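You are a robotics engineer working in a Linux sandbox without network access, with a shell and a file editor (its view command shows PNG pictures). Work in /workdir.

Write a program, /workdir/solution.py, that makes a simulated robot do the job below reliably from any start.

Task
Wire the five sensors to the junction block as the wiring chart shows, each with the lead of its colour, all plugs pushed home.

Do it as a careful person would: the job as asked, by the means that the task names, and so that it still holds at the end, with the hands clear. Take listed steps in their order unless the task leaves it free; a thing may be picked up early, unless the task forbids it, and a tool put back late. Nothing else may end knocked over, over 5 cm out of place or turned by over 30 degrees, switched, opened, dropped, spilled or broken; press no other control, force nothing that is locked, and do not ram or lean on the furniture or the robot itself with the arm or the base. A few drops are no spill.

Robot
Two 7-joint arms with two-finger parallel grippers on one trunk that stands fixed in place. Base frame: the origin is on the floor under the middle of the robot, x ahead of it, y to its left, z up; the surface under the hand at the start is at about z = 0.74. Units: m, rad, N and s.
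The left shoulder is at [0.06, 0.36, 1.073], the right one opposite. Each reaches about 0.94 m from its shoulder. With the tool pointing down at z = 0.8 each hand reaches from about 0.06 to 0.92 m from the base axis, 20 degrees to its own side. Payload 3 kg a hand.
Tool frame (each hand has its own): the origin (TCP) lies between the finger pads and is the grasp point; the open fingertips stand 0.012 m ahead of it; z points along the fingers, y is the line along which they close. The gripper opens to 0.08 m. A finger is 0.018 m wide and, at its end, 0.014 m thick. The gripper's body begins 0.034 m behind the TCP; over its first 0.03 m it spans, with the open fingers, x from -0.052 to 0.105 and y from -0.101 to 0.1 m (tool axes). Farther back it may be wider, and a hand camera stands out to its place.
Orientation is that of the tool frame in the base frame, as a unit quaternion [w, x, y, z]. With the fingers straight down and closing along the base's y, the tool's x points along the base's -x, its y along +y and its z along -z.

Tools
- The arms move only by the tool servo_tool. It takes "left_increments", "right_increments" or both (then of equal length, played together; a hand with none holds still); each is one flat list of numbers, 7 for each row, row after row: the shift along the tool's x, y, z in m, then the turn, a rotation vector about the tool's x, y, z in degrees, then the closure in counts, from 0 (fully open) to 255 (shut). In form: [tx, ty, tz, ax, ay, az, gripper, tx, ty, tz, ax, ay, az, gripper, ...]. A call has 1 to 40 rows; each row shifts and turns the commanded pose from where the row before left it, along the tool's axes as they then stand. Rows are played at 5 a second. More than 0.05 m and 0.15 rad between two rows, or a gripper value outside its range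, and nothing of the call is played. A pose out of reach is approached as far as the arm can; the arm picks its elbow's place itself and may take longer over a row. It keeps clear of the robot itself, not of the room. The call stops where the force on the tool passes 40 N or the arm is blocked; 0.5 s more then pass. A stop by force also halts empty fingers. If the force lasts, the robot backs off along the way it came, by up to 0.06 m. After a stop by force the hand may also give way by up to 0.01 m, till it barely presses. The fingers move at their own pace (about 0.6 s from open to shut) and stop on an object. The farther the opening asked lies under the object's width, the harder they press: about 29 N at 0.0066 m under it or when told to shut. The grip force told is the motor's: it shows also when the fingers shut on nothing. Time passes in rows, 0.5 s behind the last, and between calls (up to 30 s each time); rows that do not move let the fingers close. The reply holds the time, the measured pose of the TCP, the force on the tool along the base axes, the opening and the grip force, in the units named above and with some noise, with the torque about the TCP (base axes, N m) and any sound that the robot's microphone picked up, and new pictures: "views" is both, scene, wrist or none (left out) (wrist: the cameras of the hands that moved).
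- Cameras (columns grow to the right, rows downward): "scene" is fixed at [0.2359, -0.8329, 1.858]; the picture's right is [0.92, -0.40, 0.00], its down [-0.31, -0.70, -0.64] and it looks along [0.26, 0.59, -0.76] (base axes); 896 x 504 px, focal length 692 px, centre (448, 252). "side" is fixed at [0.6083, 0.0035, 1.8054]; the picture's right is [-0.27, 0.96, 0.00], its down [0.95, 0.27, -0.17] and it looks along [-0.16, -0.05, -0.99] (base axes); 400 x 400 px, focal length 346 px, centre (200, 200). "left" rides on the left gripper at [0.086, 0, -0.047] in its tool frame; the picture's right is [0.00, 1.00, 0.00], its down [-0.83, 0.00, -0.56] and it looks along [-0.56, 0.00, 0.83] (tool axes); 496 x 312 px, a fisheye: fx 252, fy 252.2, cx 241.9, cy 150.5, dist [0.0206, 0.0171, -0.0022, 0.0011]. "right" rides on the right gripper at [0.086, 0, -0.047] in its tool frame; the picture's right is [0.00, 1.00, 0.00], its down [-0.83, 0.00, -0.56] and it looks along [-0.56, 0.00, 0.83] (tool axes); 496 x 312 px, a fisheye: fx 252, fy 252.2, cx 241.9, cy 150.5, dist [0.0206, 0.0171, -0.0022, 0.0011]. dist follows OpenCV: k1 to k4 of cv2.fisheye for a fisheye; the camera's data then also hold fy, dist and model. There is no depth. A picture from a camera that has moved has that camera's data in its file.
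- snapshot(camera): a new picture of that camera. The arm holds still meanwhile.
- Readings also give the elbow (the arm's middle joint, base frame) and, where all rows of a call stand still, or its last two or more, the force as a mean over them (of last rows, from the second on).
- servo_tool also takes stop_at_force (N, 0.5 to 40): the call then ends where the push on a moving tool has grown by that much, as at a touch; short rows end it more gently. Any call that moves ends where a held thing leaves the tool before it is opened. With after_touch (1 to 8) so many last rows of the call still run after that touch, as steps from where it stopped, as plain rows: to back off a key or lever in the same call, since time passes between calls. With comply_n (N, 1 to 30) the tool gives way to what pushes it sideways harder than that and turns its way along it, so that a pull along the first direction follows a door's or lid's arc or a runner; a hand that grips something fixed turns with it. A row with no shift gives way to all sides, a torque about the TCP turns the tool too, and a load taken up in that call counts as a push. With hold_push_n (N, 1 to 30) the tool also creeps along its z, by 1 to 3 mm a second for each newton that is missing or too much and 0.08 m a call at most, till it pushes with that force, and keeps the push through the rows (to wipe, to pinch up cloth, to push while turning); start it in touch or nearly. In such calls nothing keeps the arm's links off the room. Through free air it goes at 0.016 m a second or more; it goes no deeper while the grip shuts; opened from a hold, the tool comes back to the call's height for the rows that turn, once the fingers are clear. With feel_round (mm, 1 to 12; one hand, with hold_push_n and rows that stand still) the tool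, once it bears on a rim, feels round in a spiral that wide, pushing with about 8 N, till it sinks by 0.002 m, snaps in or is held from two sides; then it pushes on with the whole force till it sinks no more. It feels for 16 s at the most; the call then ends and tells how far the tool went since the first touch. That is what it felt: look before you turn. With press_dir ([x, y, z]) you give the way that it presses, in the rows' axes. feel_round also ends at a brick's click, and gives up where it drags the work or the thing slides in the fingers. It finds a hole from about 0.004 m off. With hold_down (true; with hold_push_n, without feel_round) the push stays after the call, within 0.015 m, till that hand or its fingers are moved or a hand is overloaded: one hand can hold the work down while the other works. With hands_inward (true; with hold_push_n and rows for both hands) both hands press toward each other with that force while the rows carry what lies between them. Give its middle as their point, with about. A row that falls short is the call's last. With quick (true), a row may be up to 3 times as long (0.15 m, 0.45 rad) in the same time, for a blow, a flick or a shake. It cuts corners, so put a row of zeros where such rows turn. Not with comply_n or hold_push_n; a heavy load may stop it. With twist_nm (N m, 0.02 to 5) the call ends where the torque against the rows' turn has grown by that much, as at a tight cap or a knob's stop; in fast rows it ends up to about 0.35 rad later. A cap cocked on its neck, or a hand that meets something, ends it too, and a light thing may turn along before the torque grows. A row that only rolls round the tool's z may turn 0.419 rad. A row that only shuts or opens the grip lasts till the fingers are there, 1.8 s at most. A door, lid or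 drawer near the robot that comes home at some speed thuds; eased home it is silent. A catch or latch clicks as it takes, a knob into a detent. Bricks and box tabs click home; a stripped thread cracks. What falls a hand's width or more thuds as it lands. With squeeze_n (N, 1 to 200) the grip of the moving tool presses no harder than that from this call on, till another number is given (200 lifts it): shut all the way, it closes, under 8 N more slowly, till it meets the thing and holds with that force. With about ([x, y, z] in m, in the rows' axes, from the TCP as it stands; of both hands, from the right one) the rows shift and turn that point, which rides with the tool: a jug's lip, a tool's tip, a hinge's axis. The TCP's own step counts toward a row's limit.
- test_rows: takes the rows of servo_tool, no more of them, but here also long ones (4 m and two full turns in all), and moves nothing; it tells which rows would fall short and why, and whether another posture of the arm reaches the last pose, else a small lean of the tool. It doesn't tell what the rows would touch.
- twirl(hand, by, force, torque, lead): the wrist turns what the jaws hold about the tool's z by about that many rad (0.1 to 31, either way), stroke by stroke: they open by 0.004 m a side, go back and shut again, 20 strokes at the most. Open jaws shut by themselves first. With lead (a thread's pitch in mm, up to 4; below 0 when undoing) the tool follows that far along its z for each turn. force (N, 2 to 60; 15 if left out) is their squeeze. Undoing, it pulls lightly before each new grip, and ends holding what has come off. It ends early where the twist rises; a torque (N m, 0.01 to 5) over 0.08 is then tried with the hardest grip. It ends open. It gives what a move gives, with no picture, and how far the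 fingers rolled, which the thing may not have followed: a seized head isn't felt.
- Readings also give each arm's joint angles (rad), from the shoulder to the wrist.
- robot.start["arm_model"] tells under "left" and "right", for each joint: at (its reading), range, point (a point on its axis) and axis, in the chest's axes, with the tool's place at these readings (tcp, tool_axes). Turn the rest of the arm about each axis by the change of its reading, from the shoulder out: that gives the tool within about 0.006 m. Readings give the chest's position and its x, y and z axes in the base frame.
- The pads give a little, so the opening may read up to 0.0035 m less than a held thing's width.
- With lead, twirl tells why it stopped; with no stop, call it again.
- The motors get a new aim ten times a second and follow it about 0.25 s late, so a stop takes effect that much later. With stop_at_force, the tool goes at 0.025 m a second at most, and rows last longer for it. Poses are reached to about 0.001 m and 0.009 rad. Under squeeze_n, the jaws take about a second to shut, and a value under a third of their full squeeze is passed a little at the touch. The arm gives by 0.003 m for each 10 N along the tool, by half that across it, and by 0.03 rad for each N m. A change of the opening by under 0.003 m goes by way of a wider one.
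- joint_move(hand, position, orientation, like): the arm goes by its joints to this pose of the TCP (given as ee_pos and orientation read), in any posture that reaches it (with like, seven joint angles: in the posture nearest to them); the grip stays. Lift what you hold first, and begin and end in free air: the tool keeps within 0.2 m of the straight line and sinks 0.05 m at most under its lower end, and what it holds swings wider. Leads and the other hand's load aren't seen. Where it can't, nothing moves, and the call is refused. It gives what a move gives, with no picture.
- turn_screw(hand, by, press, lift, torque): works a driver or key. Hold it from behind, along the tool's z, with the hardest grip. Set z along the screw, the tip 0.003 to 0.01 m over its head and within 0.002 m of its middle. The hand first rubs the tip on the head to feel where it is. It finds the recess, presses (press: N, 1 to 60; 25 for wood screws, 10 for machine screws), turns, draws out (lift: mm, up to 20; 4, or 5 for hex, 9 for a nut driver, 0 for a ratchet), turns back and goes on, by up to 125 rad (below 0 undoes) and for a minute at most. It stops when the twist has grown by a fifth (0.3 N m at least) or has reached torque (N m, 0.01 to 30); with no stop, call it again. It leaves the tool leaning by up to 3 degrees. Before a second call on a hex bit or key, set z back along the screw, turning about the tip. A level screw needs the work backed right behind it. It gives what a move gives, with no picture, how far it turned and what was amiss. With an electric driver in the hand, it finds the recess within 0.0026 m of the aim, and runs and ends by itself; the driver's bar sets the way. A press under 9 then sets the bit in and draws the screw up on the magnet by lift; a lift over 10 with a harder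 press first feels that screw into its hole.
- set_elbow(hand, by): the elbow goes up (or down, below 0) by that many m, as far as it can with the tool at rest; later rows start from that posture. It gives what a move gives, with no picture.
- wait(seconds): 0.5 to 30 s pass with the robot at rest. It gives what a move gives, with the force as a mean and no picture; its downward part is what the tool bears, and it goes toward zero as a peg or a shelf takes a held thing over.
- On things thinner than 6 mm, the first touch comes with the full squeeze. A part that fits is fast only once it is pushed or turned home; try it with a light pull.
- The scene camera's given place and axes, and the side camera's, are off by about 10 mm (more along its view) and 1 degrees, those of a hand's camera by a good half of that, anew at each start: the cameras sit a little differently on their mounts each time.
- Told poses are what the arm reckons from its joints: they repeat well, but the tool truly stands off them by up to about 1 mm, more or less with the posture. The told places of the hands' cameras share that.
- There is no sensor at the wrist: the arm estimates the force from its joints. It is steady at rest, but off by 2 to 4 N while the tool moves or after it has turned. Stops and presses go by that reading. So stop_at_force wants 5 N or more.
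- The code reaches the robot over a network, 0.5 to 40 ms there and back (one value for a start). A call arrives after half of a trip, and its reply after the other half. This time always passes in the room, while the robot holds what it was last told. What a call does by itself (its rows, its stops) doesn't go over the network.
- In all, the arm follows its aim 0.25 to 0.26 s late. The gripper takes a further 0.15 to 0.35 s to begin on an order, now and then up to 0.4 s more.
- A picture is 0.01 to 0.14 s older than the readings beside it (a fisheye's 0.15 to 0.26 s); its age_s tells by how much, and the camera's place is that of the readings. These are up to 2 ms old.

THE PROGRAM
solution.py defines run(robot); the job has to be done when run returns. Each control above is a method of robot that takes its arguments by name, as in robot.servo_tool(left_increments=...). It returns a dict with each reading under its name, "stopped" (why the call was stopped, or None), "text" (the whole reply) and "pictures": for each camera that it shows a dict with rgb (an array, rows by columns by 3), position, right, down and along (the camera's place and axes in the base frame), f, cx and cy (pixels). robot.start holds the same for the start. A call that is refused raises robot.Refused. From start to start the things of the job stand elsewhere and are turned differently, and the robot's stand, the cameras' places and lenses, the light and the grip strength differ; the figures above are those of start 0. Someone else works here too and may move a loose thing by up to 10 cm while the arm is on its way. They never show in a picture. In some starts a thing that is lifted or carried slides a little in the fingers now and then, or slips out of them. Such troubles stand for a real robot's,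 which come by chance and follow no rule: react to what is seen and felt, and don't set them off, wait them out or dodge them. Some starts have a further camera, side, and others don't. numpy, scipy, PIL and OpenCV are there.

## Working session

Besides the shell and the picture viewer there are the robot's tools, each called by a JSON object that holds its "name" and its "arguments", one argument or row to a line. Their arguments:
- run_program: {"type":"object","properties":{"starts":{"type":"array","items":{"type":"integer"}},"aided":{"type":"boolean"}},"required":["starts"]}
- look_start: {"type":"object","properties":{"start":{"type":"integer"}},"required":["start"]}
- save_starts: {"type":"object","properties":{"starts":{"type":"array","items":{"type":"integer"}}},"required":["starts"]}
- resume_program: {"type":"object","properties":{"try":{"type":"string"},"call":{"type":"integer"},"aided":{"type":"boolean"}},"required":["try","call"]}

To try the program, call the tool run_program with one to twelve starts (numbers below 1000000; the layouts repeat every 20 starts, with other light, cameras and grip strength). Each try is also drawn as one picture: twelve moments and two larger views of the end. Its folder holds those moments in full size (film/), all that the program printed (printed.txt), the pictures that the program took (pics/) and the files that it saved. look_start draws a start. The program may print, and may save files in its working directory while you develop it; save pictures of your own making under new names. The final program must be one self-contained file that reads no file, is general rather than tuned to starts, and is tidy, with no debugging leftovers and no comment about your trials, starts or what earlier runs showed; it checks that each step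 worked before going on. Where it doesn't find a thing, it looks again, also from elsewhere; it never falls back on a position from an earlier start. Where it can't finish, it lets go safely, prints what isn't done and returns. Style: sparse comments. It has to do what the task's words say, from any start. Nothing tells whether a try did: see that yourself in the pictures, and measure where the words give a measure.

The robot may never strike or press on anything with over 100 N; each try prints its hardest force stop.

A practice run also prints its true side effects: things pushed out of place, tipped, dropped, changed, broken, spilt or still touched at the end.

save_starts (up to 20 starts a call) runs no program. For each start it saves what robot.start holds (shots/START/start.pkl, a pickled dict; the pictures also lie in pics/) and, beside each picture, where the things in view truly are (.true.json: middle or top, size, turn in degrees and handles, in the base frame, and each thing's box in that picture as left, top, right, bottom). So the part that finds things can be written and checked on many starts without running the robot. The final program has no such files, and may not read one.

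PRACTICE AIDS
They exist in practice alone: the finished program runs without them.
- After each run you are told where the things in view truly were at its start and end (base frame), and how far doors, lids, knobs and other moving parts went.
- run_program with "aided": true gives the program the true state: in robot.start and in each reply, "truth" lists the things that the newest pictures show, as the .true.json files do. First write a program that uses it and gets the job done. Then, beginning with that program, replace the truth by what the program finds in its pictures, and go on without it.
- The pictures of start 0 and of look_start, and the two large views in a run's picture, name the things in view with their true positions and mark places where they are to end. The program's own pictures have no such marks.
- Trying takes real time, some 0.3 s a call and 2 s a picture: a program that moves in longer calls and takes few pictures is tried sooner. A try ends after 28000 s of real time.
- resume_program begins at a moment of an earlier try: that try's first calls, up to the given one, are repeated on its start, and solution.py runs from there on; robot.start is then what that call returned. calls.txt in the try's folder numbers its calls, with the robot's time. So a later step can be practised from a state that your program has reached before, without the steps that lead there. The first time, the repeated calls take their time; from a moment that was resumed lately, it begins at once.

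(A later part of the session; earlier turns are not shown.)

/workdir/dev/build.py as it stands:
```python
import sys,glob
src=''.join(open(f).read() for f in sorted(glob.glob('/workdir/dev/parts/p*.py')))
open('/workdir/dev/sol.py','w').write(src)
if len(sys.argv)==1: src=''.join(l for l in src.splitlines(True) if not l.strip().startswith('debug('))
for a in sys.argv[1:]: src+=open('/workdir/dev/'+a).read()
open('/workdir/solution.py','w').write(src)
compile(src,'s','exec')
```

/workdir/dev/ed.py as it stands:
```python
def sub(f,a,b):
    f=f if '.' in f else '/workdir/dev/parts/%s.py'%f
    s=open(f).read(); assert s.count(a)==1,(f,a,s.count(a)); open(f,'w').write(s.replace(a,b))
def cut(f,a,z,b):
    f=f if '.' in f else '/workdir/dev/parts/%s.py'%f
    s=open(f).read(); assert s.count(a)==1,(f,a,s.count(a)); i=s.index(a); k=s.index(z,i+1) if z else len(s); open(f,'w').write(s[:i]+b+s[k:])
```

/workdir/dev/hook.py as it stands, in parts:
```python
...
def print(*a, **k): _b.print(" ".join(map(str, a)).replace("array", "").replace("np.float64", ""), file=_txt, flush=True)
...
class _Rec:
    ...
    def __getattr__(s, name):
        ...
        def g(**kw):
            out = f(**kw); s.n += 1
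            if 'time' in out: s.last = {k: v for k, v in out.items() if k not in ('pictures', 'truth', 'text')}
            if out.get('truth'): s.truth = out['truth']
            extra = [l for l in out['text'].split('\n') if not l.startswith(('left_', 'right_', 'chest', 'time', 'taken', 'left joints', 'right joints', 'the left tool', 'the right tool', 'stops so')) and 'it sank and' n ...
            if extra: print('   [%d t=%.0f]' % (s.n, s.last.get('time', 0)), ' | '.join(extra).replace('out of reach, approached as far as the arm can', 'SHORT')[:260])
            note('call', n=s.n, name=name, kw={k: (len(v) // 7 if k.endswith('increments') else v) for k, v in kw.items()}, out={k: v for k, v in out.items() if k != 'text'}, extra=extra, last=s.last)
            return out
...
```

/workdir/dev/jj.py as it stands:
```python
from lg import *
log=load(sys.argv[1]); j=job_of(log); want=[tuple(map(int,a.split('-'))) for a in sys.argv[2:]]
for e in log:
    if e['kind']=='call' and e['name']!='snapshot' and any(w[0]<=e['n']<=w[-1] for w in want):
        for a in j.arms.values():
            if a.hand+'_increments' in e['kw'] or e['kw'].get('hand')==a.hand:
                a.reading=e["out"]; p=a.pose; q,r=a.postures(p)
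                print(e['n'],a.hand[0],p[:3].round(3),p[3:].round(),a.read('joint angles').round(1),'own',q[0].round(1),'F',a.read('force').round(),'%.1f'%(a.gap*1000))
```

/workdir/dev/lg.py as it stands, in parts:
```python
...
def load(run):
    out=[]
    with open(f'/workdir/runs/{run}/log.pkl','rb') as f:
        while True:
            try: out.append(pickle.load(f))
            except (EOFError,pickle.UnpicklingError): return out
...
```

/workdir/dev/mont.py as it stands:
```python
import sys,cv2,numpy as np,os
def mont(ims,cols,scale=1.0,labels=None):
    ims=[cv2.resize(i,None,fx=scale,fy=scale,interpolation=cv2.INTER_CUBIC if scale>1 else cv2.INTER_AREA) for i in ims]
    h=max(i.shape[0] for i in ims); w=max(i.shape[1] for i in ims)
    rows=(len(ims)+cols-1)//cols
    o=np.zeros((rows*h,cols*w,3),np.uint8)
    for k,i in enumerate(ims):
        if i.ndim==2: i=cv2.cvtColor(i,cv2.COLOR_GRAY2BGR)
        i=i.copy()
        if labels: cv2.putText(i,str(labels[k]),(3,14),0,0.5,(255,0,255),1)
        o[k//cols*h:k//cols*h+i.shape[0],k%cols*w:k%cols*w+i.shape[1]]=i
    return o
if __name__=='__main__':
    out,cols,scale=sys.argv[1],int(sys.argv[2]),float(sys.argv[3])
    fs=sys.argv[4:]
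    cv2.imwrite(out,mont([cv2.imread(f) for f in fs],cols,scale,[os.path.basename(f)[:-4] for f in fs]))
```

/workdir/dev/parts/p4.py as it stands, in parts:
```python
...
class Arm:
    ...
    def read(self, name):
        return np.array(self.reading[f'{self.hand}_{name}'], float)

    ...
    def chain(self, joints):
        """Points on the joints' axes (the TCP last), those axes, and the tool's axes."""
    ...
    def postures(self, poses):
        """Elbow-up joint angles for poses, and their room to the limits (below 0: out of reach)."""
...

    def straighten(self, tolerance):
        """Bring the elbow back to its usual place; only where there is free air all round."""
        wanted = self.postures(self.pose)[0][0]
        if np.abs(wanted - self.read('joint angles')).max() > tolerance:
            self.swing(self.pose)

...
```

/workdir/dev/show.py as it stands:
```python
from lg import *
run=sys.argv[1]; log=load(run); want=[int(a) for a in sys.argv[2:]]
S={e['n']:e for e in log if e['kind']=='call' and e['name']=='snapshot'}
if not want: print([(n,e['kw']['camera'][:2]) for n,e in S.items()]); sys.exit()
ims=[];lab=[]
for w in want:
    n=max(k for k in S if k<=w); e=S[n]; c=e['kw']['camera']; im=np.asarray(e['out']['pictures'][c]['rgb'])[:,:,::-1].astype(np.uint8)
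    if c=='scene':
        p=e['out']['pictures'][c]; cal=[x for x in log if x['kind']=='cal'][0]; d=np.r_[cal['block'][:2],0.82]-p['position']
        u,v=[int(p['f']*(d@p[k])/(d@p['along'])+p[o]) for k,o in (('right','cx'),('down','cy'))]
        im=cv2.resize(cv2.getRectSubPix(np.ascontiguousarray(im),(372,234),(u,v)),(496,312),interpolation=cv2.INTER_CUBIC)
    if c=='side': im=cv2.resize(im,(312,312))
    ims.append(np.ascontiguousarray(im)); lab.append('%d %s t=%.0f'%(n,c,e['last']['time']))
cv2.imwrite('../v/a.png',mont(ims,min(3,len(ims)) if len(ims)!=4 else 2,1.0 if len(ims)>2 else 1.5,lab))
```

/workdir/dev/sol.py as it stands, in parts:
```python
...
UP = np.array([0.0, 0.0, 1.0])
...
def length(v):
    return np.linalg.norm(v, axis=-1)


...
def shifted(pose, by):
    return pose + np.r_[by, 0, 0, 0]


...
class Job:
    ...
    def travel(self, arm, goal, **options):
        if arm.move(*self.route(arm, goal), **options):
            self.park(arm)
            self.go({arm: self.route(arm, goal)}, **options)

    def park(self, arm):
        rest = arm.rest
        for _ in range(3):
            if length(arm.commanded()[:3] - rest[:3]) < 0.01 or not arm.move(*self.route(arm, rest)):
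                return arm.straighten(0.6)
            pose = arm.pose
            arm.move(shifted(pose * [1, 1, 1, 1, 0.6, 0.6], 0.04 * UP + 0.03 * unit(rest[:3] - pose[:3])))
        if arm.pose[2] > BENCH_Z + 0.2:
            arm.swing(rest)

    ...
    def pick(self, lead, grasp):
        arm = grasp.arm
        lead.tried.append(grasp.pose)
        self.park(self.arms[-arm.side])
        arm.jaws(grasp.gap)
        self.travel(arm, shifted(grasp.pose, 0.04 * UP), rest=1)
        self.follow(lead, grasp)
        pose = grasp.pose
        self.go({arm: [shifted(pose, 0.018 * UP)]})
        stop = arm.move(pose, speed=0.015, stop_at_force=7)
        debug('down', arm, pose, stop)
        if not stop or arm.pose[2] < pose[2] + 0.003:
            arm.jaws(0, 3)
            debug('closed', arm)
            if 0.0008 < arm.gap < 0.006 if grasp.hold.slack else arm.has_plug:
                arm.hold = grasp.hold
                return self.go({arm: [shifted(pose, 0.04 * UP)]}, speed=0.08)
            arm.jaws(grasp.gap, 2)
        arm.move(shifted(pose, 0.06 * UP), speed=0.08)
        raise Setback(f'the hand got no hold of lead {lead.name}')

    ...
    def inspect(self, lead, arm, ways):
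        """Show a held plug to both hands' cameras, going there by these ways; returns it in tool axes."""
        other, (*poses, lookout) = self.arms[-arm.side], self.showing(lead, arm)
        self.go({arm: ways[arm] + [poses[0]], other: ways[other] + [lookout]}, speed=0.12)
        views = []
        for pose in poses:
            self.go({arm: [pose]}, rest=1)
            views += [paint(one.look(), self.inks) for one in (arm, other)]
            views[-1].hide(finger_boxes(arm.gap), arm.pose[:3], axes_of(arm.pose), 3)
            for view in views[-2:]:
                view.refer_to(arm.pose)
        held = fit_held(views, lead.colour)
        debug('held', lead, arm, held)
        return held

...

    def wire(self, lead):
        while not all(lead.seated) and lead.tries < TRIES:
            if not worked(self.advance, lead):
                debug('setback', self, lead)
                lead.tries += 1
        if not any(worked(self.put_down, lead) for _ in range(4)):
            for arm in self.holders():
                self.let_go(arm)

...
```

View /workdir/runs/018_start5/film.png

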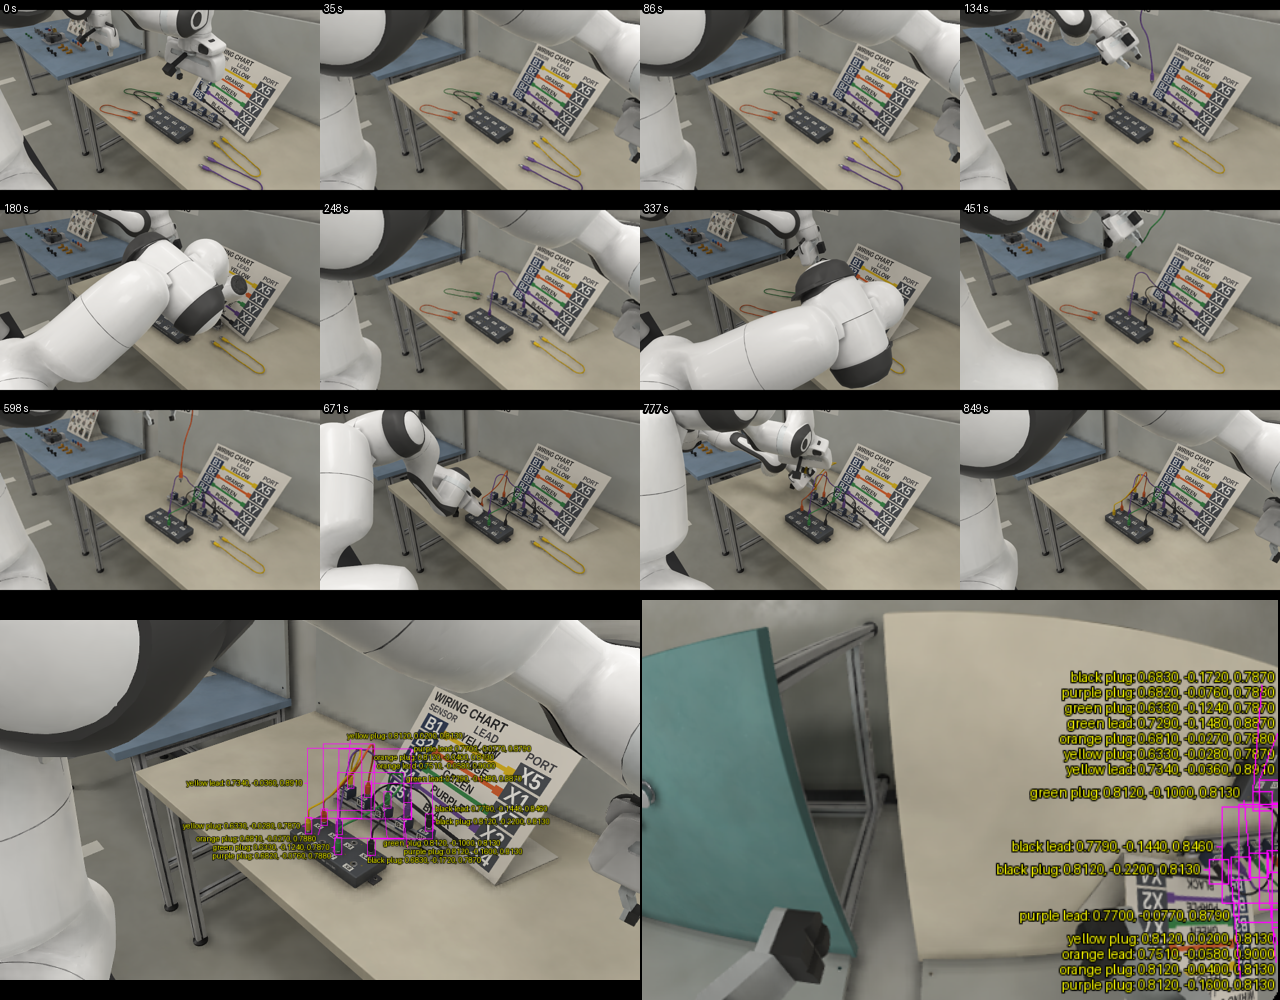

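```bash
cd /workdir/dev && python3 o.py 018_start4 199 240 1 | cut -c1-900; python3 jj.py 018_start4 203-207 229-236 | cut -c1-200 | sed 's/own \[[^]]*\]//'; python3 show.py 018_start1 102 104 111 113
```

```text
018_start4 
199 == green (0.62 [180 222 7] 0) (0.60 [134 235 7] 0) ; L CABLE 0.06 7.7 a1 g18 [252 0 0] ; closed 3.2 30.4 ; dang 0.62 s15 5@187 ; catch r [250 -48 0] 0.2 ; c [-13 -2 -50] ; dang 0.69 s0 5@170 ; catch r [265 -48 -5] 0.2 ; c [-10 -3 -7] ; releasing [-13 -2 3] [2 0 -0] ; dang 0.75 s0 10@168 ; catch l [75 -48 10] 0.4
203 l [0.705 0.182 0.752] [252.   0.  -0.] [ 1.1  1.2 -1.   1.6  1.2  1.   0.9]  F [2. 2. 3.] 18.2
204 l [0.705 0.181 0.752] [252.  -0.   0.] [ 1.1  1.2 -1.   1.6  1.2  1.   0.9]  F [1. 1. 4.] 3.2
205 l [0.706 0.181 0.791] [252.   0.  -0.] [ 1.1  1.2 -1.   1.6  1.2  1.1  0.9]  F [-1.  2. -0.] 3.2
206 l [0.553 0.149 1.331] [133. -14.   2.] [ 2.2  0.4 -2.1  1.6  0.5  1.6 -0.7]  F [-8. -3.  2.] 3.2
207 l [0.542 0.147 1.339] [125. -15.   0.] [ 2.2  0.4 -2.2  1.6  0.5  1.6 -0.9]  F [-9. -2.  2.] 3.2
230 r [0.572 0.1   1.036] [265. -48.  -5.] [-0.2  0.4  0.9  2.   0.7  0.5 -1.4]  F [ 2.  2. -0.] 12.6
231 r [ 0.541 -0.214  1.339] [235. -15.  -0.] [-0.7 -0.3  0.7  1.7  0.4  1.6 -0.9]  F [ 2.  0. -0.] 12.6
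231 l [ 0.568 -0.15   1.135] [115. -46.  -0.] [ 1.7  0.4 -1.1  1.8  1.2  0.6 -1.2]  F [-13.  -2.   3.] 3.2
232 l [ 0.568 -0.15   1.135] [115. -46.  -0.] [ 1.7  0.4 -1.1  1.8  1.2  0.6 -1.2]  F [-13.  -2.   4.] 20.3
233 l [ 0.568 -0.15   1.135] [115. -46.  -0.] [ 1.7  0.4 -1.1  1.8  1.2  0.6 -1.2]  F [-13.  -3.   4.] 80.1
234 l [ 0.538 -0.086  1.134] [115. -46.  -0.] [ 2.1  0.1 -1.3  2.1  1.1  0.5 -1.2]  F [-11.  -3.   2.] 80.1
235 l [ 0.484 -0.087  1.195] [140. -20.  -0.] [ 2.3  0.5 -1.7  1.9  0.6  1.1 -0.3]  F [-7. -3.  1.] 80.1
```

View /workdir/v/a.png

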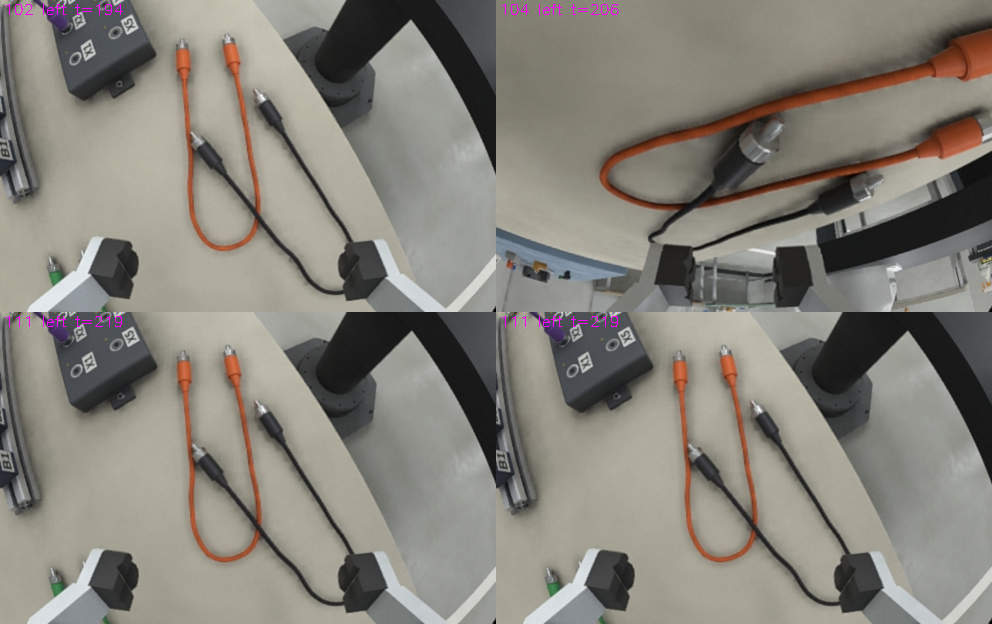

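```bash
cd /workdir/dev && cat > t.py <<'E'
from lg import *
for run in sorted(glob.glob('/workdir/runs/'+sys.argv[1])):
    run=run.split('/')[-1]; log=load(run); o=[]
    for e in log:
        if e['kind']=='call' and e['name']!='snapshot':
            for h in ('left','right'):
                F=np.array(e['out'][h+'_force']); q=np.array(e['out'][h+'_joint angles'])
                moved=h+'_increments' in e['kw'] or e['kw'].get('hand')==h
                if e['name']=='joint_move' and moved: o.append('\n  %d %s JM like %s got %s %s'%(e['n'],h[0],np.round(e['kw']['like'],1),q.round(1),e['extra']))
                if length(F)>9 and 'hold_push_n' not in e['kw'] and moved: o.append('\n  %d %s F%s q%s e%s'%(e['n'],h[0],F.round(),q[:4].round(1),np.round(e['out'][h+'_elbow'],2)))
    print(run,*o[:14])
E
python3 t.py '018_*' | sed 's/  */ /g'; python3 jj.py 018_start4 140-203 | grep ' l ' | cut -c1-200 | sed 's/own \[[^]]*\]//; s/  */ /g' | tail -22
```

```text
018_start1 
 297 r JM like [-0.6 0.1 -0. 2. -0. 1. -0.6] got [-0.5 0.1 -0.1 2. 0. 1. -0.6] [] 
 430 r JM like [-0.6 0.1 -0. 2. -0. 1.1 -0.6] got [-0.5 0.1 -0.1 2. 0. 1.1 -0.6] []
018_start2 
 42 l JM like [-0.6 0.1 0. 2. 0. 1.1 -0.6] got [-0.6 0.1 -0. 2. 0. 1.1 -0.6] [] 
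 275 r JM like [-0.6 0.1 0. 2. 0. 1.1 -0.6] got [-0.5 0.1 -0.1 2. 0. 1.1 -0.6] [] 
 421 r JM like [-0.6 0.1 0. 2. 0. 1. -0.6] got [-0.5 0.1 -0.1 2. 0. 1. -0.6] [] 
 431 l JM like [-0.6 0.1 0. 2. 0. 1. -0.6] got [-0.6 0.1 -0. 2. 0. 1. -0.6] []
018_start3 
 111 r JM like [-0.6 0.1 0. 2. 0. 1.1 -0.6] got [-0.5 0.1 -0.1 2. 0. 1.1 -0.6] [] 
 275 r JM like [-0.6 0.1 0. 2. 0. 1.1 -0.6] got [-0.6 0.1 0. 2. 0. 1. -0.6] [] 
 331 l JM like [-0.6 0.1 0. 2. 0. 1.1 -0.6] got [-0.6 0.1 -0. 2. -0. 1.1 -0.6] [] 
 391 r F[ 4. 4. -8.] q[ 1.5 0.5 -0.7 1.9] e[ 0.12 -0.15 1.32] 
 392 r F[ 4. 3. -8.] q[ 1.4 0.9 -0.6 1.8] e[ 0.16 -0.09 1.23] 
 409 r JM like [-0.6 0.1 0. 2. 0. 1.1 -0.6] got [-0.5 0.1 -0. 2. 0. 1.1 -0.6] [] 
 419 l JM like [-0.6 0.1 0. 2. 0. 1.1 -0.6] got [-0.6 0.1 -0. 2. 0. 1.1 -0.6] []
018_start4 
 42 l JM like [-0.6 0.1 0. 2. 0. 1. -0.6] got [-0.5 0.1 -0. 2. 0. 1. -0.6] [] 
 101 r F[ 2. 2. -10.] q[ 0.9 0.2 -0.8 2.2] e[ 0.19 -0.3 1.37] 
 125 r JM like [-0.6 0.1 -0. 2. -0. 1.1 -0.6] got [-0.6 0.1 -0. 2. 0. 1.1 -0.6] [] 
 139 l F[-10. -5. 4.] q[ 1.2 -0.3 -0.7 1.7] e[0.1 0.4 1.39] 
 170 l F[-11. -4. 2.] q[ 1.7 0.6 -1.1 1.9] e[0.12 0.16 1.32] 
 185 l F[-7. -5. 2.] q[ 2.2 1.1 -1.3 2. ] e[-0.04 0.07 1.18] 
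 206 l F[-8. -3. 2.] q[ 2.2 0.4 -2.1 1.6] e[0.07 0.25 1.38] 
 207 l F[-9. -2. 2.] q[ 2.2 0.4 -2.2 1.6] e[0.06 0.25 1.38] 
 231 l F[-13. -2. 3.] q[ 1.7 0.4 -1.1 1.8] e[0.1 0.18 1.34] 
 232 l F[-13. -2. 4.] q[ 1.7 0.4 -1.1 1.8] e[0.1 0.18 1.34] 
 233 l F[-13. -3. 4.] q[ 1.7 0.4 -1.1 1.8] e[0.1 0.18 1.34] 
 234 l F[-11. -3. 2.] q[ 2.1 0.1 -1.3 2.1] e[0.1 0.26 1.38] 
 238 l F[-12. -4. 4.] q[ 1.5 0.4 -1.1 1.5] e[0.15 0.21 1.35] 
 241 l F[-13. -4. 3.] q[ 1.1 0.6 -0.8 1.6] e[0.21 0.17 1.29]
018_start5 
 42 l JM like [-0.6 0.1 0. 2. 0. 1. -0.6] got [-0.6 0.1 -0. 2. 0. 1. -0.6] [] 
 288 r JM like [-0.6 0.1 -0. 2. 0. 1.1 -0.6] got [-0.6 0.1 -0. 2. 0. 1.1 -0.6] [] 
 426 l JM like [-0.6 0.1 0. 2. -0. 1.1 -0.6] got [-0.6 0.1 -0. 2. 0. 1.1 -0.6] [] 
 436 r JM like [-0.6 0.1 -0. 2. -0. 1.1 -0.6] got [-0.6 0.1 -0. 2. 0. 1.1 -0.6] []
018_start6 
 23 r JM like [-0.6 0.1 -0. 2. -0. 1.1 -0.6] got [-0.5 0.1 -0. 2. 0. 1.1 -0.6] [] 
 43 l JM like [-0.6 0.1 -0. 2. -0. 1.1 -0.6] got [-0.6 0.1 -0. 2. 0. 1.1 -0.6] [] 
 57 r F[-4. 9. -0.] q[-0.1 -0.2 0.3 1.7] e[ 0.07 -0.33 1.4 ] 
 75 r F[-6. 10. 1.] q[-0.3 0.3 0.6 2.1] e[ 0.22 -0.36 1.36] 
 76 r F[-5. 7. 2.] q[-0.2 0.7 0.6 2. ] e[ 0.32 -0.35 1.28] 
 113 l JM like [ 0.3 -0.2 0. 1.7 0.2 1.5 -0.7] got [ 0.3 -0.2 0. 1.7 0.2 1.5 -0.7] [] 
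 199 l F[-8. 1. -6.] q[-0.1 0.9 0.5 1.6] e[0.35 0.34 1.22] 
 222 l F[8. 1. 5.] q[-0.1 0.1 0.5 2.5] e[0.15 0.33 1.38] 
 291 l JM like [-0.6 0.1 0. 2. 0. 1. -0.6] got [-0.6 0.1 -0. 2. 0. 1.1 -0.6] [] 
 299 r JM like [-0.6 0.1 -0. 1.9 -0. 1.1 -0.6] got [-0.5 0.1 -0. 2. 0. 1.1 -0.6] [] 
 335 l F[ 8. -4. 8.] q[-0.1 -0.1 0.6 2.5] e[0.09 0.32 1.4 ] 
 371 r JM like [-0.6 0.1 0. 2. 0. 1.1 -0.6] got [-0.5 0.1 -0. 2. 0. 1.1 -0.6] []
163 l [ 0.603 -0.119 1.084] [180. 18. 45.] [ 1.1 0.7 -0.8 1.4 1.3 1.5 -0. ] F [-7. -3. 2.] 12.9
170 l [ 0.573 -0.063 1.006] [120. -20. -0.] [ 1.7 0.6 -1.1 1.9 0.9 0.8 -0.9] F [-11. -4. 2.] 12.9
178 l [ 0.535 -0.219 1.017] [165. -10. 32.] [ 1.6 0.7 -0.9 1.6 1.2 0.9 -0.1] F [-6. -5. 4.] 12.9
179 l [ 0.535 -0.219 1.017] [165. -10. 32.] [ 1.6 0.7 -0.9 1.6 1.2 0.9 -0.1] F [-7. -4. 4.] 12.9
182 l [ 0.535 -0.218 1.018] [198. -11. 24.] [ 1.8 0.9 -1.1 1.6 1.1 0.8 0.7] F [-6. -2. 2.] 12.9
185 l [ 0.471 -0.17 0.95 ] [180. -41. -0.] [ 2.2 1.1 -1.3 2. 0.8 0.5 0.6] F [-7. -5. 2.] 12.9
186 l [ 0.525 -0.171 0.819] [180. -41. -0.] [ 1.9 1.3 -1.1 1.8 0.9 0.4 0.6] F [-6. -2. 2.] 12.9
187 l [ 0.525 -0.17 0.801] [180. -41. -0.] [ 1.9 1.3 -1. 1.8 0.9 0.3 0.6] F [ 0. 2. -0.] 12.9
189 l [ 0.526 -0.171 0.79 ] [180. -42. 0.] [ 1.9 1.4 -1. 1.7 0.9 0.3 0.7] F [ 1. -2. 2.] 12.9
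190 l [ 0.526 -0.171 0.79 ] [180. -41. 0.] [ 1.9 1.3 -1. 1.7 0.9 0.3 0.6] F [ 6. -4. 1.] 12.9
191 l [ 0.526 -0.171 0.79 ] [180. -41. 0.] [ 1.9 1.3 -1. 1.7 0.9 0.3 0.6] F [-1. -2. 2.] 25.9
192 l [ 0.471 -0.171 0.901] [180. -41. -0.] [ 2.1 1.2 -1.2 2. 0.8 0.4 0.6] F [-0. -1. -1.] 25.9
194 l [0.712 0.113 0.903] [240. 15. -17.] [ 0.8 1.1 -1. 1. 1. 1.7 1.1] F [ 5. 4. -1.] 80.1
196 l [0.628 0.162 0.903] [240. 15. 17.] [ 1.3 0.7 -1.1 2.1 1.3 1. 0.4] F [ 6. -0. -2.] 80.1
198 l [0.707 0.202 0.887] [240. 42. -0.] [ 0.6 1. -0.9 1.4 1.2 1.7 0.6] F [ 7. 0. -1.] 80.1
200 l [0.705 0.182 0.791] [252. 0. -0.] [ 1.1 1.2 -1.1 1.6 1.2 1.1 0.9] F [ 8. 0. -3.] 18.2
202 l [0.705 0.182 0.769] [252. 0. -0.] [ 1.1 1.2 -1. 1.6 1.2 1. 0.9] F [ 6. 1. -1.] 18.2
203 l [0.705 0.182 0.752] [252. 0. -0.] [ 1.1 1.2 -1. 1.6 1.2 1. 0.9] F [2. 2. 3.] 18.2
```

```bash
cd /workdir/dev && cat > exp4.py <<'E'


def run(robot):
    np.set_printoptions(suppress=True, precision=3, linewidth=200)
    j = Job(robot); a = j.arms[1]
    def st(): print(a.pose, a.read('joint angles'), a.read('elbow'), a.read('force'), a.gap, a.reading['time'])
    st(); print(a.postures(a.pose))
    for by in (0.1, 0.1):
        r = robot.set_elbow(hand='left', by=by); a.reading.update(r); st()
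        print([l for l in r['text'].split('\n') if not l.startswith(('left_', 'right_', 'chest'))])
E
python3 build.py exp4.py
```

```text
(no output)
```

{"name": "resume_program", "arguments": {
  "try": "018_start4",
  "call": 179
}}

```text
start 4: the program ran to its end; ended at 347 s after 2 calls; force stops 0; side effects: sw black lead a is still touched; picture: runs/019_start4/film.png
truly, at the start (base frame, m): yellow lead middle [0.509, -0.47, 0.743]; yellow plug middle [0.545, -0.362, 0.747], turned 147.0 degrees; yellow plug middle [0.587, -0.386, 0.747], turned -28.0 degrees; orange lead middle [0.345, 0.2, 0.742]; orange plug middle [0.378, 0.091, 0.747], turned -151.0 degrees; orange plug middle [0.419, 0.114, 0.747], turned -151.0 degrees; green lead middle [0.694, 0.237, 0.743]; green plug middle [0.641, 0.136, 0.747], turned 160.0 degrees; green plug middle [0.687, 0.122, 0.747], turned 150.0 degrees; purple lead middle [0.612, -0.356, 0.747]; purple plug middle [0.561, -0.256, 0.747], turned -165.0 degrees; purple plug middle [0.607, -0.242, 0.747], turned -165.0 degrees; black lead middle [0.542, 0.173, 0.743]; black plug middle [0.531, 0.059, 0.747], turned -177.0 degrees; black plug middle [0.579, 0.065, 0.747], turned 173.0 degrees; wiring chart middle [0.861, -0.193, 0.873], turned -99.0 degrees
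truly, at the end (base frame, m): yellow lead middle [0.509, -0.47, 0.743]; yellow plug middle [0.545, -0.362, 0.747], turned 147.0 degrees; yellow plug middle [0.587, -0.386, 0.747], turned -23.0 degrees; orange lead middle [0.345, 0.2, 0.742]; orange plug middle [0.378, 0.091, 0.747], turned -151.0 degrees; orange plug middle [0.419, 0.114, 0.747], turned -151.0 degrees; green lead middle [0.694, 0.237, 0.743]; green plug middle [0.641, 0.136, 0.747], turned 160.0 degrees; green plug middle [0.687, 0.122, 0.747], turned 150.0 degrees; purple lead middle [0.608, -0.094, 0.898]; purple plug middle [0.662, -0.16, 0.813], turned 27.0 degrees; purple plug middle [0.532, -0.076, 0.787], turned 99.0 degrees; black lead middle [0.649, -0.185, 0.961]; black plug middle [0.539, -0.223, 1.012], turned 142.0 degrees; black plug middle [0.662, -0.22, 0.813], turned -80.0 degrees; wiring chart middle [0.861, -0.193, 0.873], turned -99.0 degrees
[  0.535  -0.219   1.016 164.916 -10.354  31.952] [ 1.564  0.705 -0.93   1.623  1.25   0.909 -0.079] [0.128 0.118 1.282] [-6.6 -4.4  3.8] 0.0129 344.6
(array([[0.741, 0.485, 0.126, 1.688, 0.555, 0.567, 0.216]]), array([0.667]))
[  0.535  -0.219   1.016 164.788 -10.39   31.938] [ 1.232  0.534 -0.466  1.651  0.935  0.714  0.026] [0.169 0.161 1.307] [-7.5 -3.2  1.6] 0.0129 346.0
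['time: 346.0', 'left hand out of reach, approached as far as the arm can: row 1']
[  0.535  -0.218   1.017 164.916 -10.354  31.952] [ 1.056  0.497 -0.246  1.667  0.798  0.651  0.089] [0.186 0.178 1.313] [-7.6 -3.1  2.6] 0.0129 347.1
['time: 347.1', 'left hand out of reach, approached as far as the arm can: row 1']
```

```bash
cd /workdir/dev && cat > e.py <<'E'
from ed import *
sub('p4','''    def straighten(self, tolerance):''','''    def raise_elbow(self):
        wanted = self.chain(self.postures(self.pose)[0])[0][0, 3]
        if wanted[2] - self.read('elbow')[2] > 0.025:
            with contextlib.suppress(self.robot.Refused):
                self.reading.update(self.robot.set_elbow(hand=self.hand, by=0.1))

    def straighten(self, tolerance):''')
sub('p7','''        self.travel(arm, shifted(grasp.pose, 0.04 * UP), rest=1)
''','''        self.travel(arm, shifted(grasp.pose, 0.04 * UP), rest=1)
        arm.raise_elbow()
''')
sub('p7','''other: ways[other] + [lookout]}, speed=0.12)
''','''other: ways[other] + [lookout]}, speed=0.12)
        arm.raise_elbow()
        other.raise_elbow()
''')
sub('p7','return arm.straighten(0.6)','return arm.straighten(0.4)')
sub('p7','''    def wire(self, lead):
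''','''    def wire(self, lead):
        for arm in self.arms.values():
            self.park(arm)
''')
sub('hook.py','''            out = f(**kw); s.n += 1
''','''            try: out = f(**kw)
            except s.Refused as e: print('REFUSED', name, str(e)[:150]); raise
            s.n += 1
''')
sub('hook.py','''            if extra: print(''','''            if name == 'set_elbow': extra = ['elbow']
            if extra: print(''')
E
python3 e.py && python3 build.py hook.py dbg.py
```

```text
(no output)
```

{"name": "run_program", "arguments": {
  "starts": [7,8,10,11,12,13],
  "aided": true
}}

```text
start 7: the program ran to its end; ended at 829 s after 411 calls; force stops 0; side effects: none; picture: runs/020_start7/film.png
truly, at the start (base frame, m): yellow lead middle [0.657, -0.306, 0.743]; yellow plug middle [0.579, -0.222, 0.747], turned -151.0 degrees; yellow plug middle [0.62, -0.197, 0.747], turned 33.0 degrees; orange lead middle [0.47, 0.293, 0.743]; orange plug middle [0.425, 0.188, 0.747], turned 165.0 degrees; orange plug middle [0.473, 0.179, 0.747], turned -8.0 degrees; green lead middle [0.597, 0.397, 0.745]; green plug middle [0.589, 0.284, 0.747], turned -134.0 degrees; green plug middle [0.638, 0.288, 0.748], turned -38.0 degrees; purple lead middle [0.495, -0.299, 0.743]; purple plug middle [0.453, -0.192, 0.747], turned -173.0 degrees; purple plug middle [0.501, -0.184, 0.747], turned 12.0 degrees; black lead middle [0.598, 0.301, 0.743]; black plug middle [0.523, 0.214, 0.747], turned 149.0 degrees; black plug middle [0.565, 0.192, 0.747], turned 146.0 degrees
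truly, at the end (base frame, m): yellow lead middle [0.566, 0.118, 0.891]; yellow plug middle [0.662, 0.121, 0.813], turned -150.0 degrees; yellow plug middle [0.482, 0.072, 0.787], turned -14.0 degrees; orange lead middle [0.597, 0.05, 0.903]; orange plug middle [0.532, 0.072, 0.787], turned -106.0 degrees; orange plug middle [0.662, 0.06, 0.813], turned 110.0 degrees; green lead middle [0.569, -0.023, 0.899]; green plug middle [0.482, -0.024, 0.787], turned -107.0 degrees; green plug middle [0.662, 0.001, 0.814], turned 68.0 degrees; purple lead middle [0.608, 0.024, 0.883]; purple plug middle [0.532, 0.024, 0.787], turned -72.0 degrees; purple plug middle [0.662, -0.06, 0.813], turned 70.0 degrees; black lead middle [0.612, -0.035, 0.86]; black plug middle [0.532, -0.072, 0.787], turned -156.0 degrees; black plug middle [0.663, -0.119, 0.814], turned -80.0 degrees
410 t=825 seated 10 tries [0, 0, 0, 0, 0]

start 8: the program ran to its end; ended at 916 s after 465 calls; force stops 0; side effects: none; picture: runs/020_start8/film.png
truly, at the start (base frame, m): yellow lead middle [0.587, -0.305, 0.745]; yellow plug middle [0.612, -0.195, 0.747], turned 156.0 degrees; yellow plug middle [0.656, -0.213, 0.747], turned 155.0 degrees; orange lead middle [0.433, 0.284, 0.743]; orange plug middle [0.464, 0.174, 0.747], turned -156.0 degrees; orange plug middle [0.506, 0.197, 0.747], turned 31.0 degrees; green lead middle [0.714, 0.328, 0.745]; green plug middle [0.677, 0.219, 0.747], turned -10.0 degrees; green plug middle [0.725, 0.214, 0.747], turned -7.0 degrees; purple lead middle [0.514, -0.358, 0.744]; purple plug middle [0.422, -0.294, 0.747], turned 45.0 degrees; purple plug middle [0.436, -0.279, 0.747], turned 55.0 degrees; black lead middle [0.668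, 0.239, 0.743]; black plug middle [0.61, 0.141, 0.747], turned 157.0 degrees; black plug middle [0.655, 0.126, 0.747], turned -14.0 degrees
truly, at the end (base frame, m): yellow lead middle [0.639, -0.004, 0.868]; yellow plug middle [0.532, 0.022, 0.787], turned -15.0 degrees; yellow plug middle [0.712, 0.07, 0.813], turned -94.0 degrees; orange lead middle [0.663, 0.063, 0.823]; orange plug middle [0.583, 0.022, 0.787], turned 156.0 degrees; orange plug middle [0.712, 0.01, 0.813], turned 54.0 degrees; green lead middle [0.63, -0.109, 0.879]; green plug middle [0.712, -0.05, 0.813], turned 109.0 degrees; green plug middle [0.533, -0.074, 0.787], turned 108.0 degrees; purple lead middle [0.687, -0.038, 0.85]; purple plug middle [0.712, -0.11, 0.813], turned 48.0 degrees; purple plug middle [0.582, -0.026, 0.787], turned 78.0 degrees; black lead middle [0.675, -0.093, 0.831]; black plug middle [0.582, -0.122, 0.787], turned 123.0 degrees; black plug middle [0.712, -0.169, 0.813], turned -93.0 degrees
463 t=909 seated 10 tries [0, 1, 0, 0, 0]

start 10: the program ran to its end; ended at 956 s after 497 calls; force stops 0; side effects: none; picture: runs/020_start10/film.png
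truly, at the start (base frame, m): yellow lead middle [0.638, -0.236, 0.743]; yellow plug middle [0.641, -0.121, 0.747], turned 166.0 degrees; yellow plug middle [0.687, -0.134, 0.747], turned -10.0 degrees; orange lead middle [0.51, 0.38, 0.743]; orange plug middle [0.474, 0.272, 0.747], turned 170.0 degrees; orange plug middle [0.522, 0.267, 0.747], turned -3.0 degrees; green lead middle [0.724, 0.421, 0.743]; green plug middle [0.673, 0.319, 0.747], turned 162.0 degrees; green plug middle [0.72, 0.307, 0.747], turned 152.0 degrees; purple lead middle [0.545, -0.196, 0.743]; purple plug middle [0.464, -0.115, 0.747], turned -159.0 degrees; purple plug middle [0.504, -0.089, 0.747], turned 38.0 degrees; black lead middle [0.629, 0.424, 0.743]; black plug middle [0.571, 0.326, 0.747], turned 158.0 degrees; black plug middle [0.617, 0.311, 0.747], turned 148.0 degrees
truly, at the end (base frame, m): yellow lead middle [0.645, 0.147, 0.855]; yellow plug middle [0.532, 0.172, 0.787], turned 70.0 degrees; yellow plug middle [0.712, 0.22, 0.813], turned -91.0 degrees; orange lead middle [0.659, 0.105, 0.853]; orange plug middle [0.712, 0.16, 0.813], turned 115.0 degrees; orange plug middle [0.583, 0.172, 0.788], turned -163.0 degrees; green lead middle [0.63, 0.049, 0.885]; green plug middle [0.712, 0.1, 0.813], turned 129.0 degrees; green plug middle [0.532, 0.076, 0.787], turned 119.0 degrees; purple lead middle [0.675, 0.125, 0.836]; purple plug middle [0.712, 0.04, 0.813], turned -139.0 degrees; purple plug middle [0.583, 0.124, 0.788], turned 79.0 degrees; black lead middle [0.679, 0.059, 0.838]; black plug middle [0.583, 0.028, 0.787], turned 137.0 degrees; black plug middle [0.712, -0.019, 0.814], turned -86.0 degrees
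496 t=952 seated 10 tries [0, 0, 0, 0, 0]

start 11: the program ran to its end; ended at 1009 s after 503 calls; force stops 1, the hardest at 40 N; side effects: none; picture: runs/020_start11/film.png
truly, at the start (base frame, m): yellow lead middle [0.661, -0.45, 0.743]; yellow plug middle [0.586, -0.363, 0.747], turned -154.0 degrees; yellow plug middle [0.628, -0.34, 0.747], turned 31.0 degrees; orange lead middle [0.438, 0.263, 0.743]; orange plug middle [0.44, 0.149, 0.747], turned -172.0 degrees; orange plug middle [0.486, 0.16, 0.747], turned 120.0 degrees; green lead middle [0.642, 0.252, 0.743]; green plug middle [0.668, 0.14, 0.747], turned -159.0 degrees; green plug middle [0.711, 0.16, 0.747], turned -169.0 degrees; purple lead middle [0.544, -0.365, 0.743]; purple plug middle [0.528, -0.253, 0.747], turned 177.0 degrees; purple plug middle [0.576, -0.254, 0.747], turned -1.0 degrees; black lead middle [0.479, 0.134, 0.754]; black plug middle [0.433, 0.05, 0.747], turned -155.0 degrees; black plug middle [0.475, 0.073, 0.747], turned -152.0 degrees
truly, at the end (base frame, m): yellow lead middle [0.621, 0.001, 0.896]; yellow plug middle [0.712, 0.02, 0.814], turned -154.0 degrees; yellow plug middle [0.532, -0.028, 0.787], turned -32.0 degrees; orange lead middle [0.647, -0.069, 0.892]; orange plug middle [0.582, -0.028, 0.787], turned -63.0 degrees; orange plug middle [0.712, -0.04, 0.813], turned -58.0 degrees; green lead middle [0.628, -0.16, 0.875]; green plug middle [0.532, -0.124, 0.787], turned -78.0 degrees; green plug middle [0.712, -0.1, 0.813], turned -60.0 degrees; purple lead middle [0.685, -0.067, 0.839]; purple plug middle [0.712, -0.16, 0.816], turned 114.0 degrees; purple plug middle [0.583, -0.075, 0.788], turned 2.0 degrees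; black lead middle [0.678, -0.166, 0.827]; black plug middle [0.582, -0.172, 0.787], turned -158.0 degrees; black plug middle [0.712, -0.219, 0.813], turned 58.0 degrees; yellow finger middle [0.599, 1.01, 0.757], turned 175.0 degrees
502 t=1004 seated 10 tries [0, 0, 1, 0, 0]

start 12: the program ran to its end; ended at 1536 s after 805 calls; force stops 0; side effects: none; picture: runs/020_start12/film.png
truly, at the start (base frame, m): yellow lead middle [0.661, -0.364, 0.743]; yellow plug middle [0.698, -0.256, 0.747], turned 146.0 degrees; yellow plug middle [0.74, -0.281, 0.747], turned -29.0 degrees; orange lead middle [0.564, 0.229, 0.744]; orange plug middle [0.542, 0.116, 0.747], turned 176.0 degrees; orange plug middle [0.567, 0.122, 0.747], turned -10.0 degrees; green lead middle [0.719, 0.265, 0.743]; green plug middle [0.699, 0.153, 0.747], turned 178.0 degrees; green plug middle [0.747, 0.154, 0.747], turned 168.0 degrees; purple lead middle [0.488, -0.379, 0.743]; purple plug middle [0.491, -0.265, 0.747], turned 164.0 degrees; purple plug middle [0.537, -0.276, 0.747], turned -11.0 degrees; black lead middle [0.617, 0.237, 0.744]; black plug middle [0.616, 0.125, 0.747], turned 8.0 degrees; black plug middle [0.661, 0.13, 0.747], turned 13.0 degrees
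truly, at the end (base frame, m): yellow lead middle [0.69, -0.001, 0.843]; yellow plug middle [0.582, 0.022, 0.787], turned 77.0 degrees; yellow plug middle [0.762, 0.07, 0.813], turned -140.0 degrees; orange lead middle [0.694, -0.35, 0.749]; orange plug middle [0.601, -0.265, 0.747], turned 177.0 degrees; orange plug middle [0.701, -0.485, 0.753], turned -96.0 degrees; green lead middle [0.675, -0.086, 0.892]; green plug middle [0.582, -0.074, 0.788], turned -66.0 degrees; green plug middle [0.762, -0.05, 0.813], turned -45.0 degrees; purple lead middle [0.739, -0.018, 0.839]; purple plug middle [0.762, -0.11, 0.813], turned 69.0 degrees; purple plug middle [0.633, -0.026, 0.787], turned -18.0 degrees; black lead middle [0.732, -0.107, 0.87]; black plug middle [0.632, -0.122, 0.788], turned -167.0 degrees; black plug middle [0.762, -0.17, 0.813], turned -86.0 degrees
803 t=1529 seated 8 tries [7, 12, 0, 0, 0]

start 13: the program ran to its end; ended at 801 s after 414 calls; force stops 0; side effects: none; picture: runs/020_start13/film.png
truly, at the start (base frame, m): yellow lead middle [0.629, -0.264, 0.743]; yellow plug middle [0.572, -0.165, 0.747], turned -165.0 degrees; yellow plug middle [0.618, -0.151, 0.747], turned 20.0 degrees; orange lead middle [0.437, 0.363, 0.743]; orange plug middle [0.42, 0.251, 0.747], turned -180.0 degrees; orange plug middle [0.468, 0.252, 0.747], turned 5.0 degrees; green lead middle [0.629, 0.462, 0.743]; green plug middle [0.602, 0.352, 0.747], turned 174.0 degrees; green plug middle [0.65, 0.35, 0.747], turned 164.0 degrees; purple lead middle [0.521, -0.182, 0.743]; purple plug middle [0.463, -0.083, 0.747], turned -165.0 degrees; purple plug middle [0.509, -0.069, 0.747], turned 20.0 degrees; black lead middle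 [0.525, 0.433, 0.743]; black plug middle [0.476, 0.33, 0.747], turned 162.0 degrees; black plug middle [0.522, 0.319, 0.747], turned 151.0 degrees
truly, at the end (base frame, m): yellow lead middle [0.567, 0.222, 0.887]; yellow plug middle [0.662, 0.22, 0.813], turned -149.0 degrees; yellow plug middle [0.483, 0.172, 0.788], turned -4.0 degrees; orange lead middle [0.594, 0.144, 0.9]; orange plug middle [0.532, 0.172, 0.787], turned -106.0 degrees; orange plug middle [0.662, 0.16, 0.813], turned 116.0 degrees; green lead middle [0.571, 0.078, 0.896]; green plug middle [0.482, 0.076, 0.787], turned -99.0 degrees; green plug middle [0.662, 0.1, 0.813], turned 118.0 degrees; purple lead middle [0.606, 0.107, 0.889]; purple plug middle [0.532, 0.124, 0.787], turned -153.0 degrees; purple plug middle [0.662, 0.039, 0.813], turned 76.0 degrees; black lead middle [0.588, 0.019, 0.903]; black plug middle [0.662, -0.02, 0.813], turned -31.0 degrees; black plug middle [0.532, 0.028, 0.787], turned 126.0 degrees
413 t=797 seated 10 tries [0, 0, 0, 0, 0]
```

```bash
cd /workdir/dev; python3 q.py '020_*'
```

```text
020_start10  survey 0.10 0.54 0.92 0.95 at 0.56 0.10 || 47 p (0.67) (0.66) R PLUG 4.0 dang 0.18 s64 4@229 ds dang 0.25 s44 7@253 sdc swap dcL+ R+ || 150 b (0.62) (0.61) L PLUG 4.7 dsdc swap dc held 0.54 a-12 u9 t43 R+ elbow L+ || 235 g (0.60) (0.59) L CABLE 0.05 6.7 dc [-37 1 -60] dsdc swap dcL+ R+ || 332 o (0.62) (0.61) L ready 0.0 dsdcL+ R+ || 402 y (0.61) (0.61) R PLUG 4.0 dsdc swap dcL+ R+ || 496 audit g1+ 0.37 -2.0 END 10 496 t=952 All five sensors are wired.
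020_start11  survey 0.11 0.50 0.93 0.95 at 0.56 -0.10 || 48 p (0.66) (0.64) R PLUG 4.9 FORCEr40 dang 0.44 s37 11@99 c [26 -43 -58] dc swap dcR+ L+ || 133 b (0.66) (0.65) L PLUG 4.0 re 0 -0 0 0.71 dang 0.73 s0 31@77 catch r [185 -51 -30] 2.7 c swap dang 0.74 s0 41@258 catch l [145 -57 38] 1.1 c elbow R+ elbow L+ || 209 g (0.62 [110 240 7] -2) (0.62) L CABLE 0.04 6.5 dsdc swap F7 dang 0.35 s42 18@198 c [-42 -3 -80] dc stopped in row 18 (left hand): the held thing left the tool SLIP @269 dc held 0.48 a-13 u8 t45 L+ elbow R+ || 323 o (0.58) (0.58) L CABLE 0.06 7.4 dsdc swap dsdcL+ R+ || 421 y (0.64) (0.62) R ready 0.0 dsdc held 0.51 a-12 u9 t47 L+ elbow R+ || 502 audit p1+ 0.57 2.5 END 10 502 t=1004 All five sensors are wired.
020_start12  survey 0.12 0.52 0.92 0.94 at 0.61 -0.05 || 48 p (0.64) (0.62) R ready 0.0 dsdcR+ L+ || 118 b (0.62) (0.59) L ready 8.1 dcR+ L+ || 175 g (0.61) (0.59) L CABLE 0.07 7.6 dsdc swap F7 dsdc [-10 -2 -12] elbow held 0.45 a-12 u10 t44 L+ R+ || 273 o (0.62) (0.60) L ready 0.0 dc stopped in row 17 (left hand): the held thing left the tool SLIP @293 dang 0.63 s2 32@234 cL again [2.9 -2.2 -2.2] [5 -4.7 17.8] NOTIN @321 elbow held 0.36 a1 u9 t17 ins L [115 -73] 75.0 BADHOLD @330 swap dang 0.64 s0 30@236 c [-9 3 5] held 0.31 a2 u10 t48 ins L [115 -42] 43.5 BADHOLD @352 swap dang 0.63 s0 34@248 c [-10 2 5] held 0.36 a1 u11 t47 ins L [115 -43] 27.4 BADHOLD @374 swap F8 dang 0.62 s0 36@254 c [-11 2 6] held 0.32 a1 u10 t44 ERR3 ins L [115 -46]  || 552 y (0.57) (0.51) R ready 0.0 dsdc [-9 4 4] held 0.30 a3 u10 t41 ins L [115 -49] 90.6 BADHOLD @590 swap dc [-7 3 5] held 0.27 a4 u8 t44 ins L [115 -46] 118.5 BADHOLD @612 swap dc [-7 4 4] held 0.26 a4 u8 t47 ins L [115 -43] 102.4 BADHOLD @634 swap dc [-8 3 6] held 0.28 a4 u9 t48 ins L [115 -42] 114.8 BADHOLD @656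 swap dc [-8 3 6] held 0.31 a4 u10 t48 ins L [115 -42] 114.8 BADHOLD @678 thud | stopped in row 11 (left hand): the held thing left the tool SLIP @681 dsdcL+ held 0.46 a-3 u12 t30 ins  || 803 audit o0- 0.12 7.0 o1- 0.11 7.5 g1+ 0.44 -1.5 END 8 803 t=1529 Not done: lead B2 to X1
020_start13  survey 0.10 0.58 0.94 0.98 at 0.51 0.10 || 49 p (0.63) (0.61) R ready 0.0 dcR+ held 0.52 a-12 u11 t45 L+ || 106 b (0.69) (0.66) L PLUG 5.7 re 0 1 -0 0.67 ds stopped in row 3 (right hand): the held thing left the tool dc swap dcR+ L+ || 191 g (0.65) (0.63) L ready 1.6 dsdcL+ R+ || 261 o (0.66) (0.65) L ready 0.0 dang 0.39 s29 11@84 sdc [-12 -5 -13] L+ held 0.57 a-14 u11 t44 R+ again [-0.1 1.2 -6.6] [-3 -6.4 19.3] || 333 y (0.56) (0.55) R ready 0.0 dsdcL+ R+ || 413 audit p1+ 0.62 -2.0 END 10 413 t=797 All five sensors are wired.
020_start7  survey 0.07 0.59 0.93 0.97 at 0.51 0.00 || 49 p (0.67) (0.65) R ready 0.0 dsdcR+ L+ || 119 b (0.68) (0.67) L ready 0.0 dang 0.40 s42 19@255 cdcR+ L+ || 190 g (0.66) (0.65) L ready 3.0 dc [-58 -6 -67] dcL+ held 0.39 a-6 u10 t46 R+ || 260 o (0.67) (0.65) L ready 0.0 dang 0.41 s34 11@277 cdcL+ R+ || 330 y (0.63) (0.62) R ready 0.0 dsdcL+ R+ || 410 audit  END 10 410 t=825 All five sensors are wired.
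020_start8  survey 0.10 0.51 0.93 0.94 at 0.56 -0.05 || 49 p (0.63) (0.62) R CABLE 0.05 7.9 dsdc swap dsdcR+ L+ || 146 b (0.54) (0.54) L PLUG 4.0 dc swap dcR+ held 0.55 a-13 u13 t45 L+ || 217 g (0.57) (0.55) L CABLE 0.07 8.5 dsdc swap dcL+ held 0.40 a-10 u7 t47 R+ || 302 o (0.58) (0.58) R ready 2.0 dc held 0.51 a-11 u16 t48 L BADHOLD @328 swap dcL+ R+ || 382 y (0.52) (0.51) R ready 3.0 dang 0.32 s28 3@63 sd catch l [65 -48 5] 1.1 cL+ elbow R+ || 463 audit g1+ 0.45 1.0 b0+ 0.53 2.5 b1+ 0.59 -2.0 END 10 463 t=909 All five sensors are wired.
```

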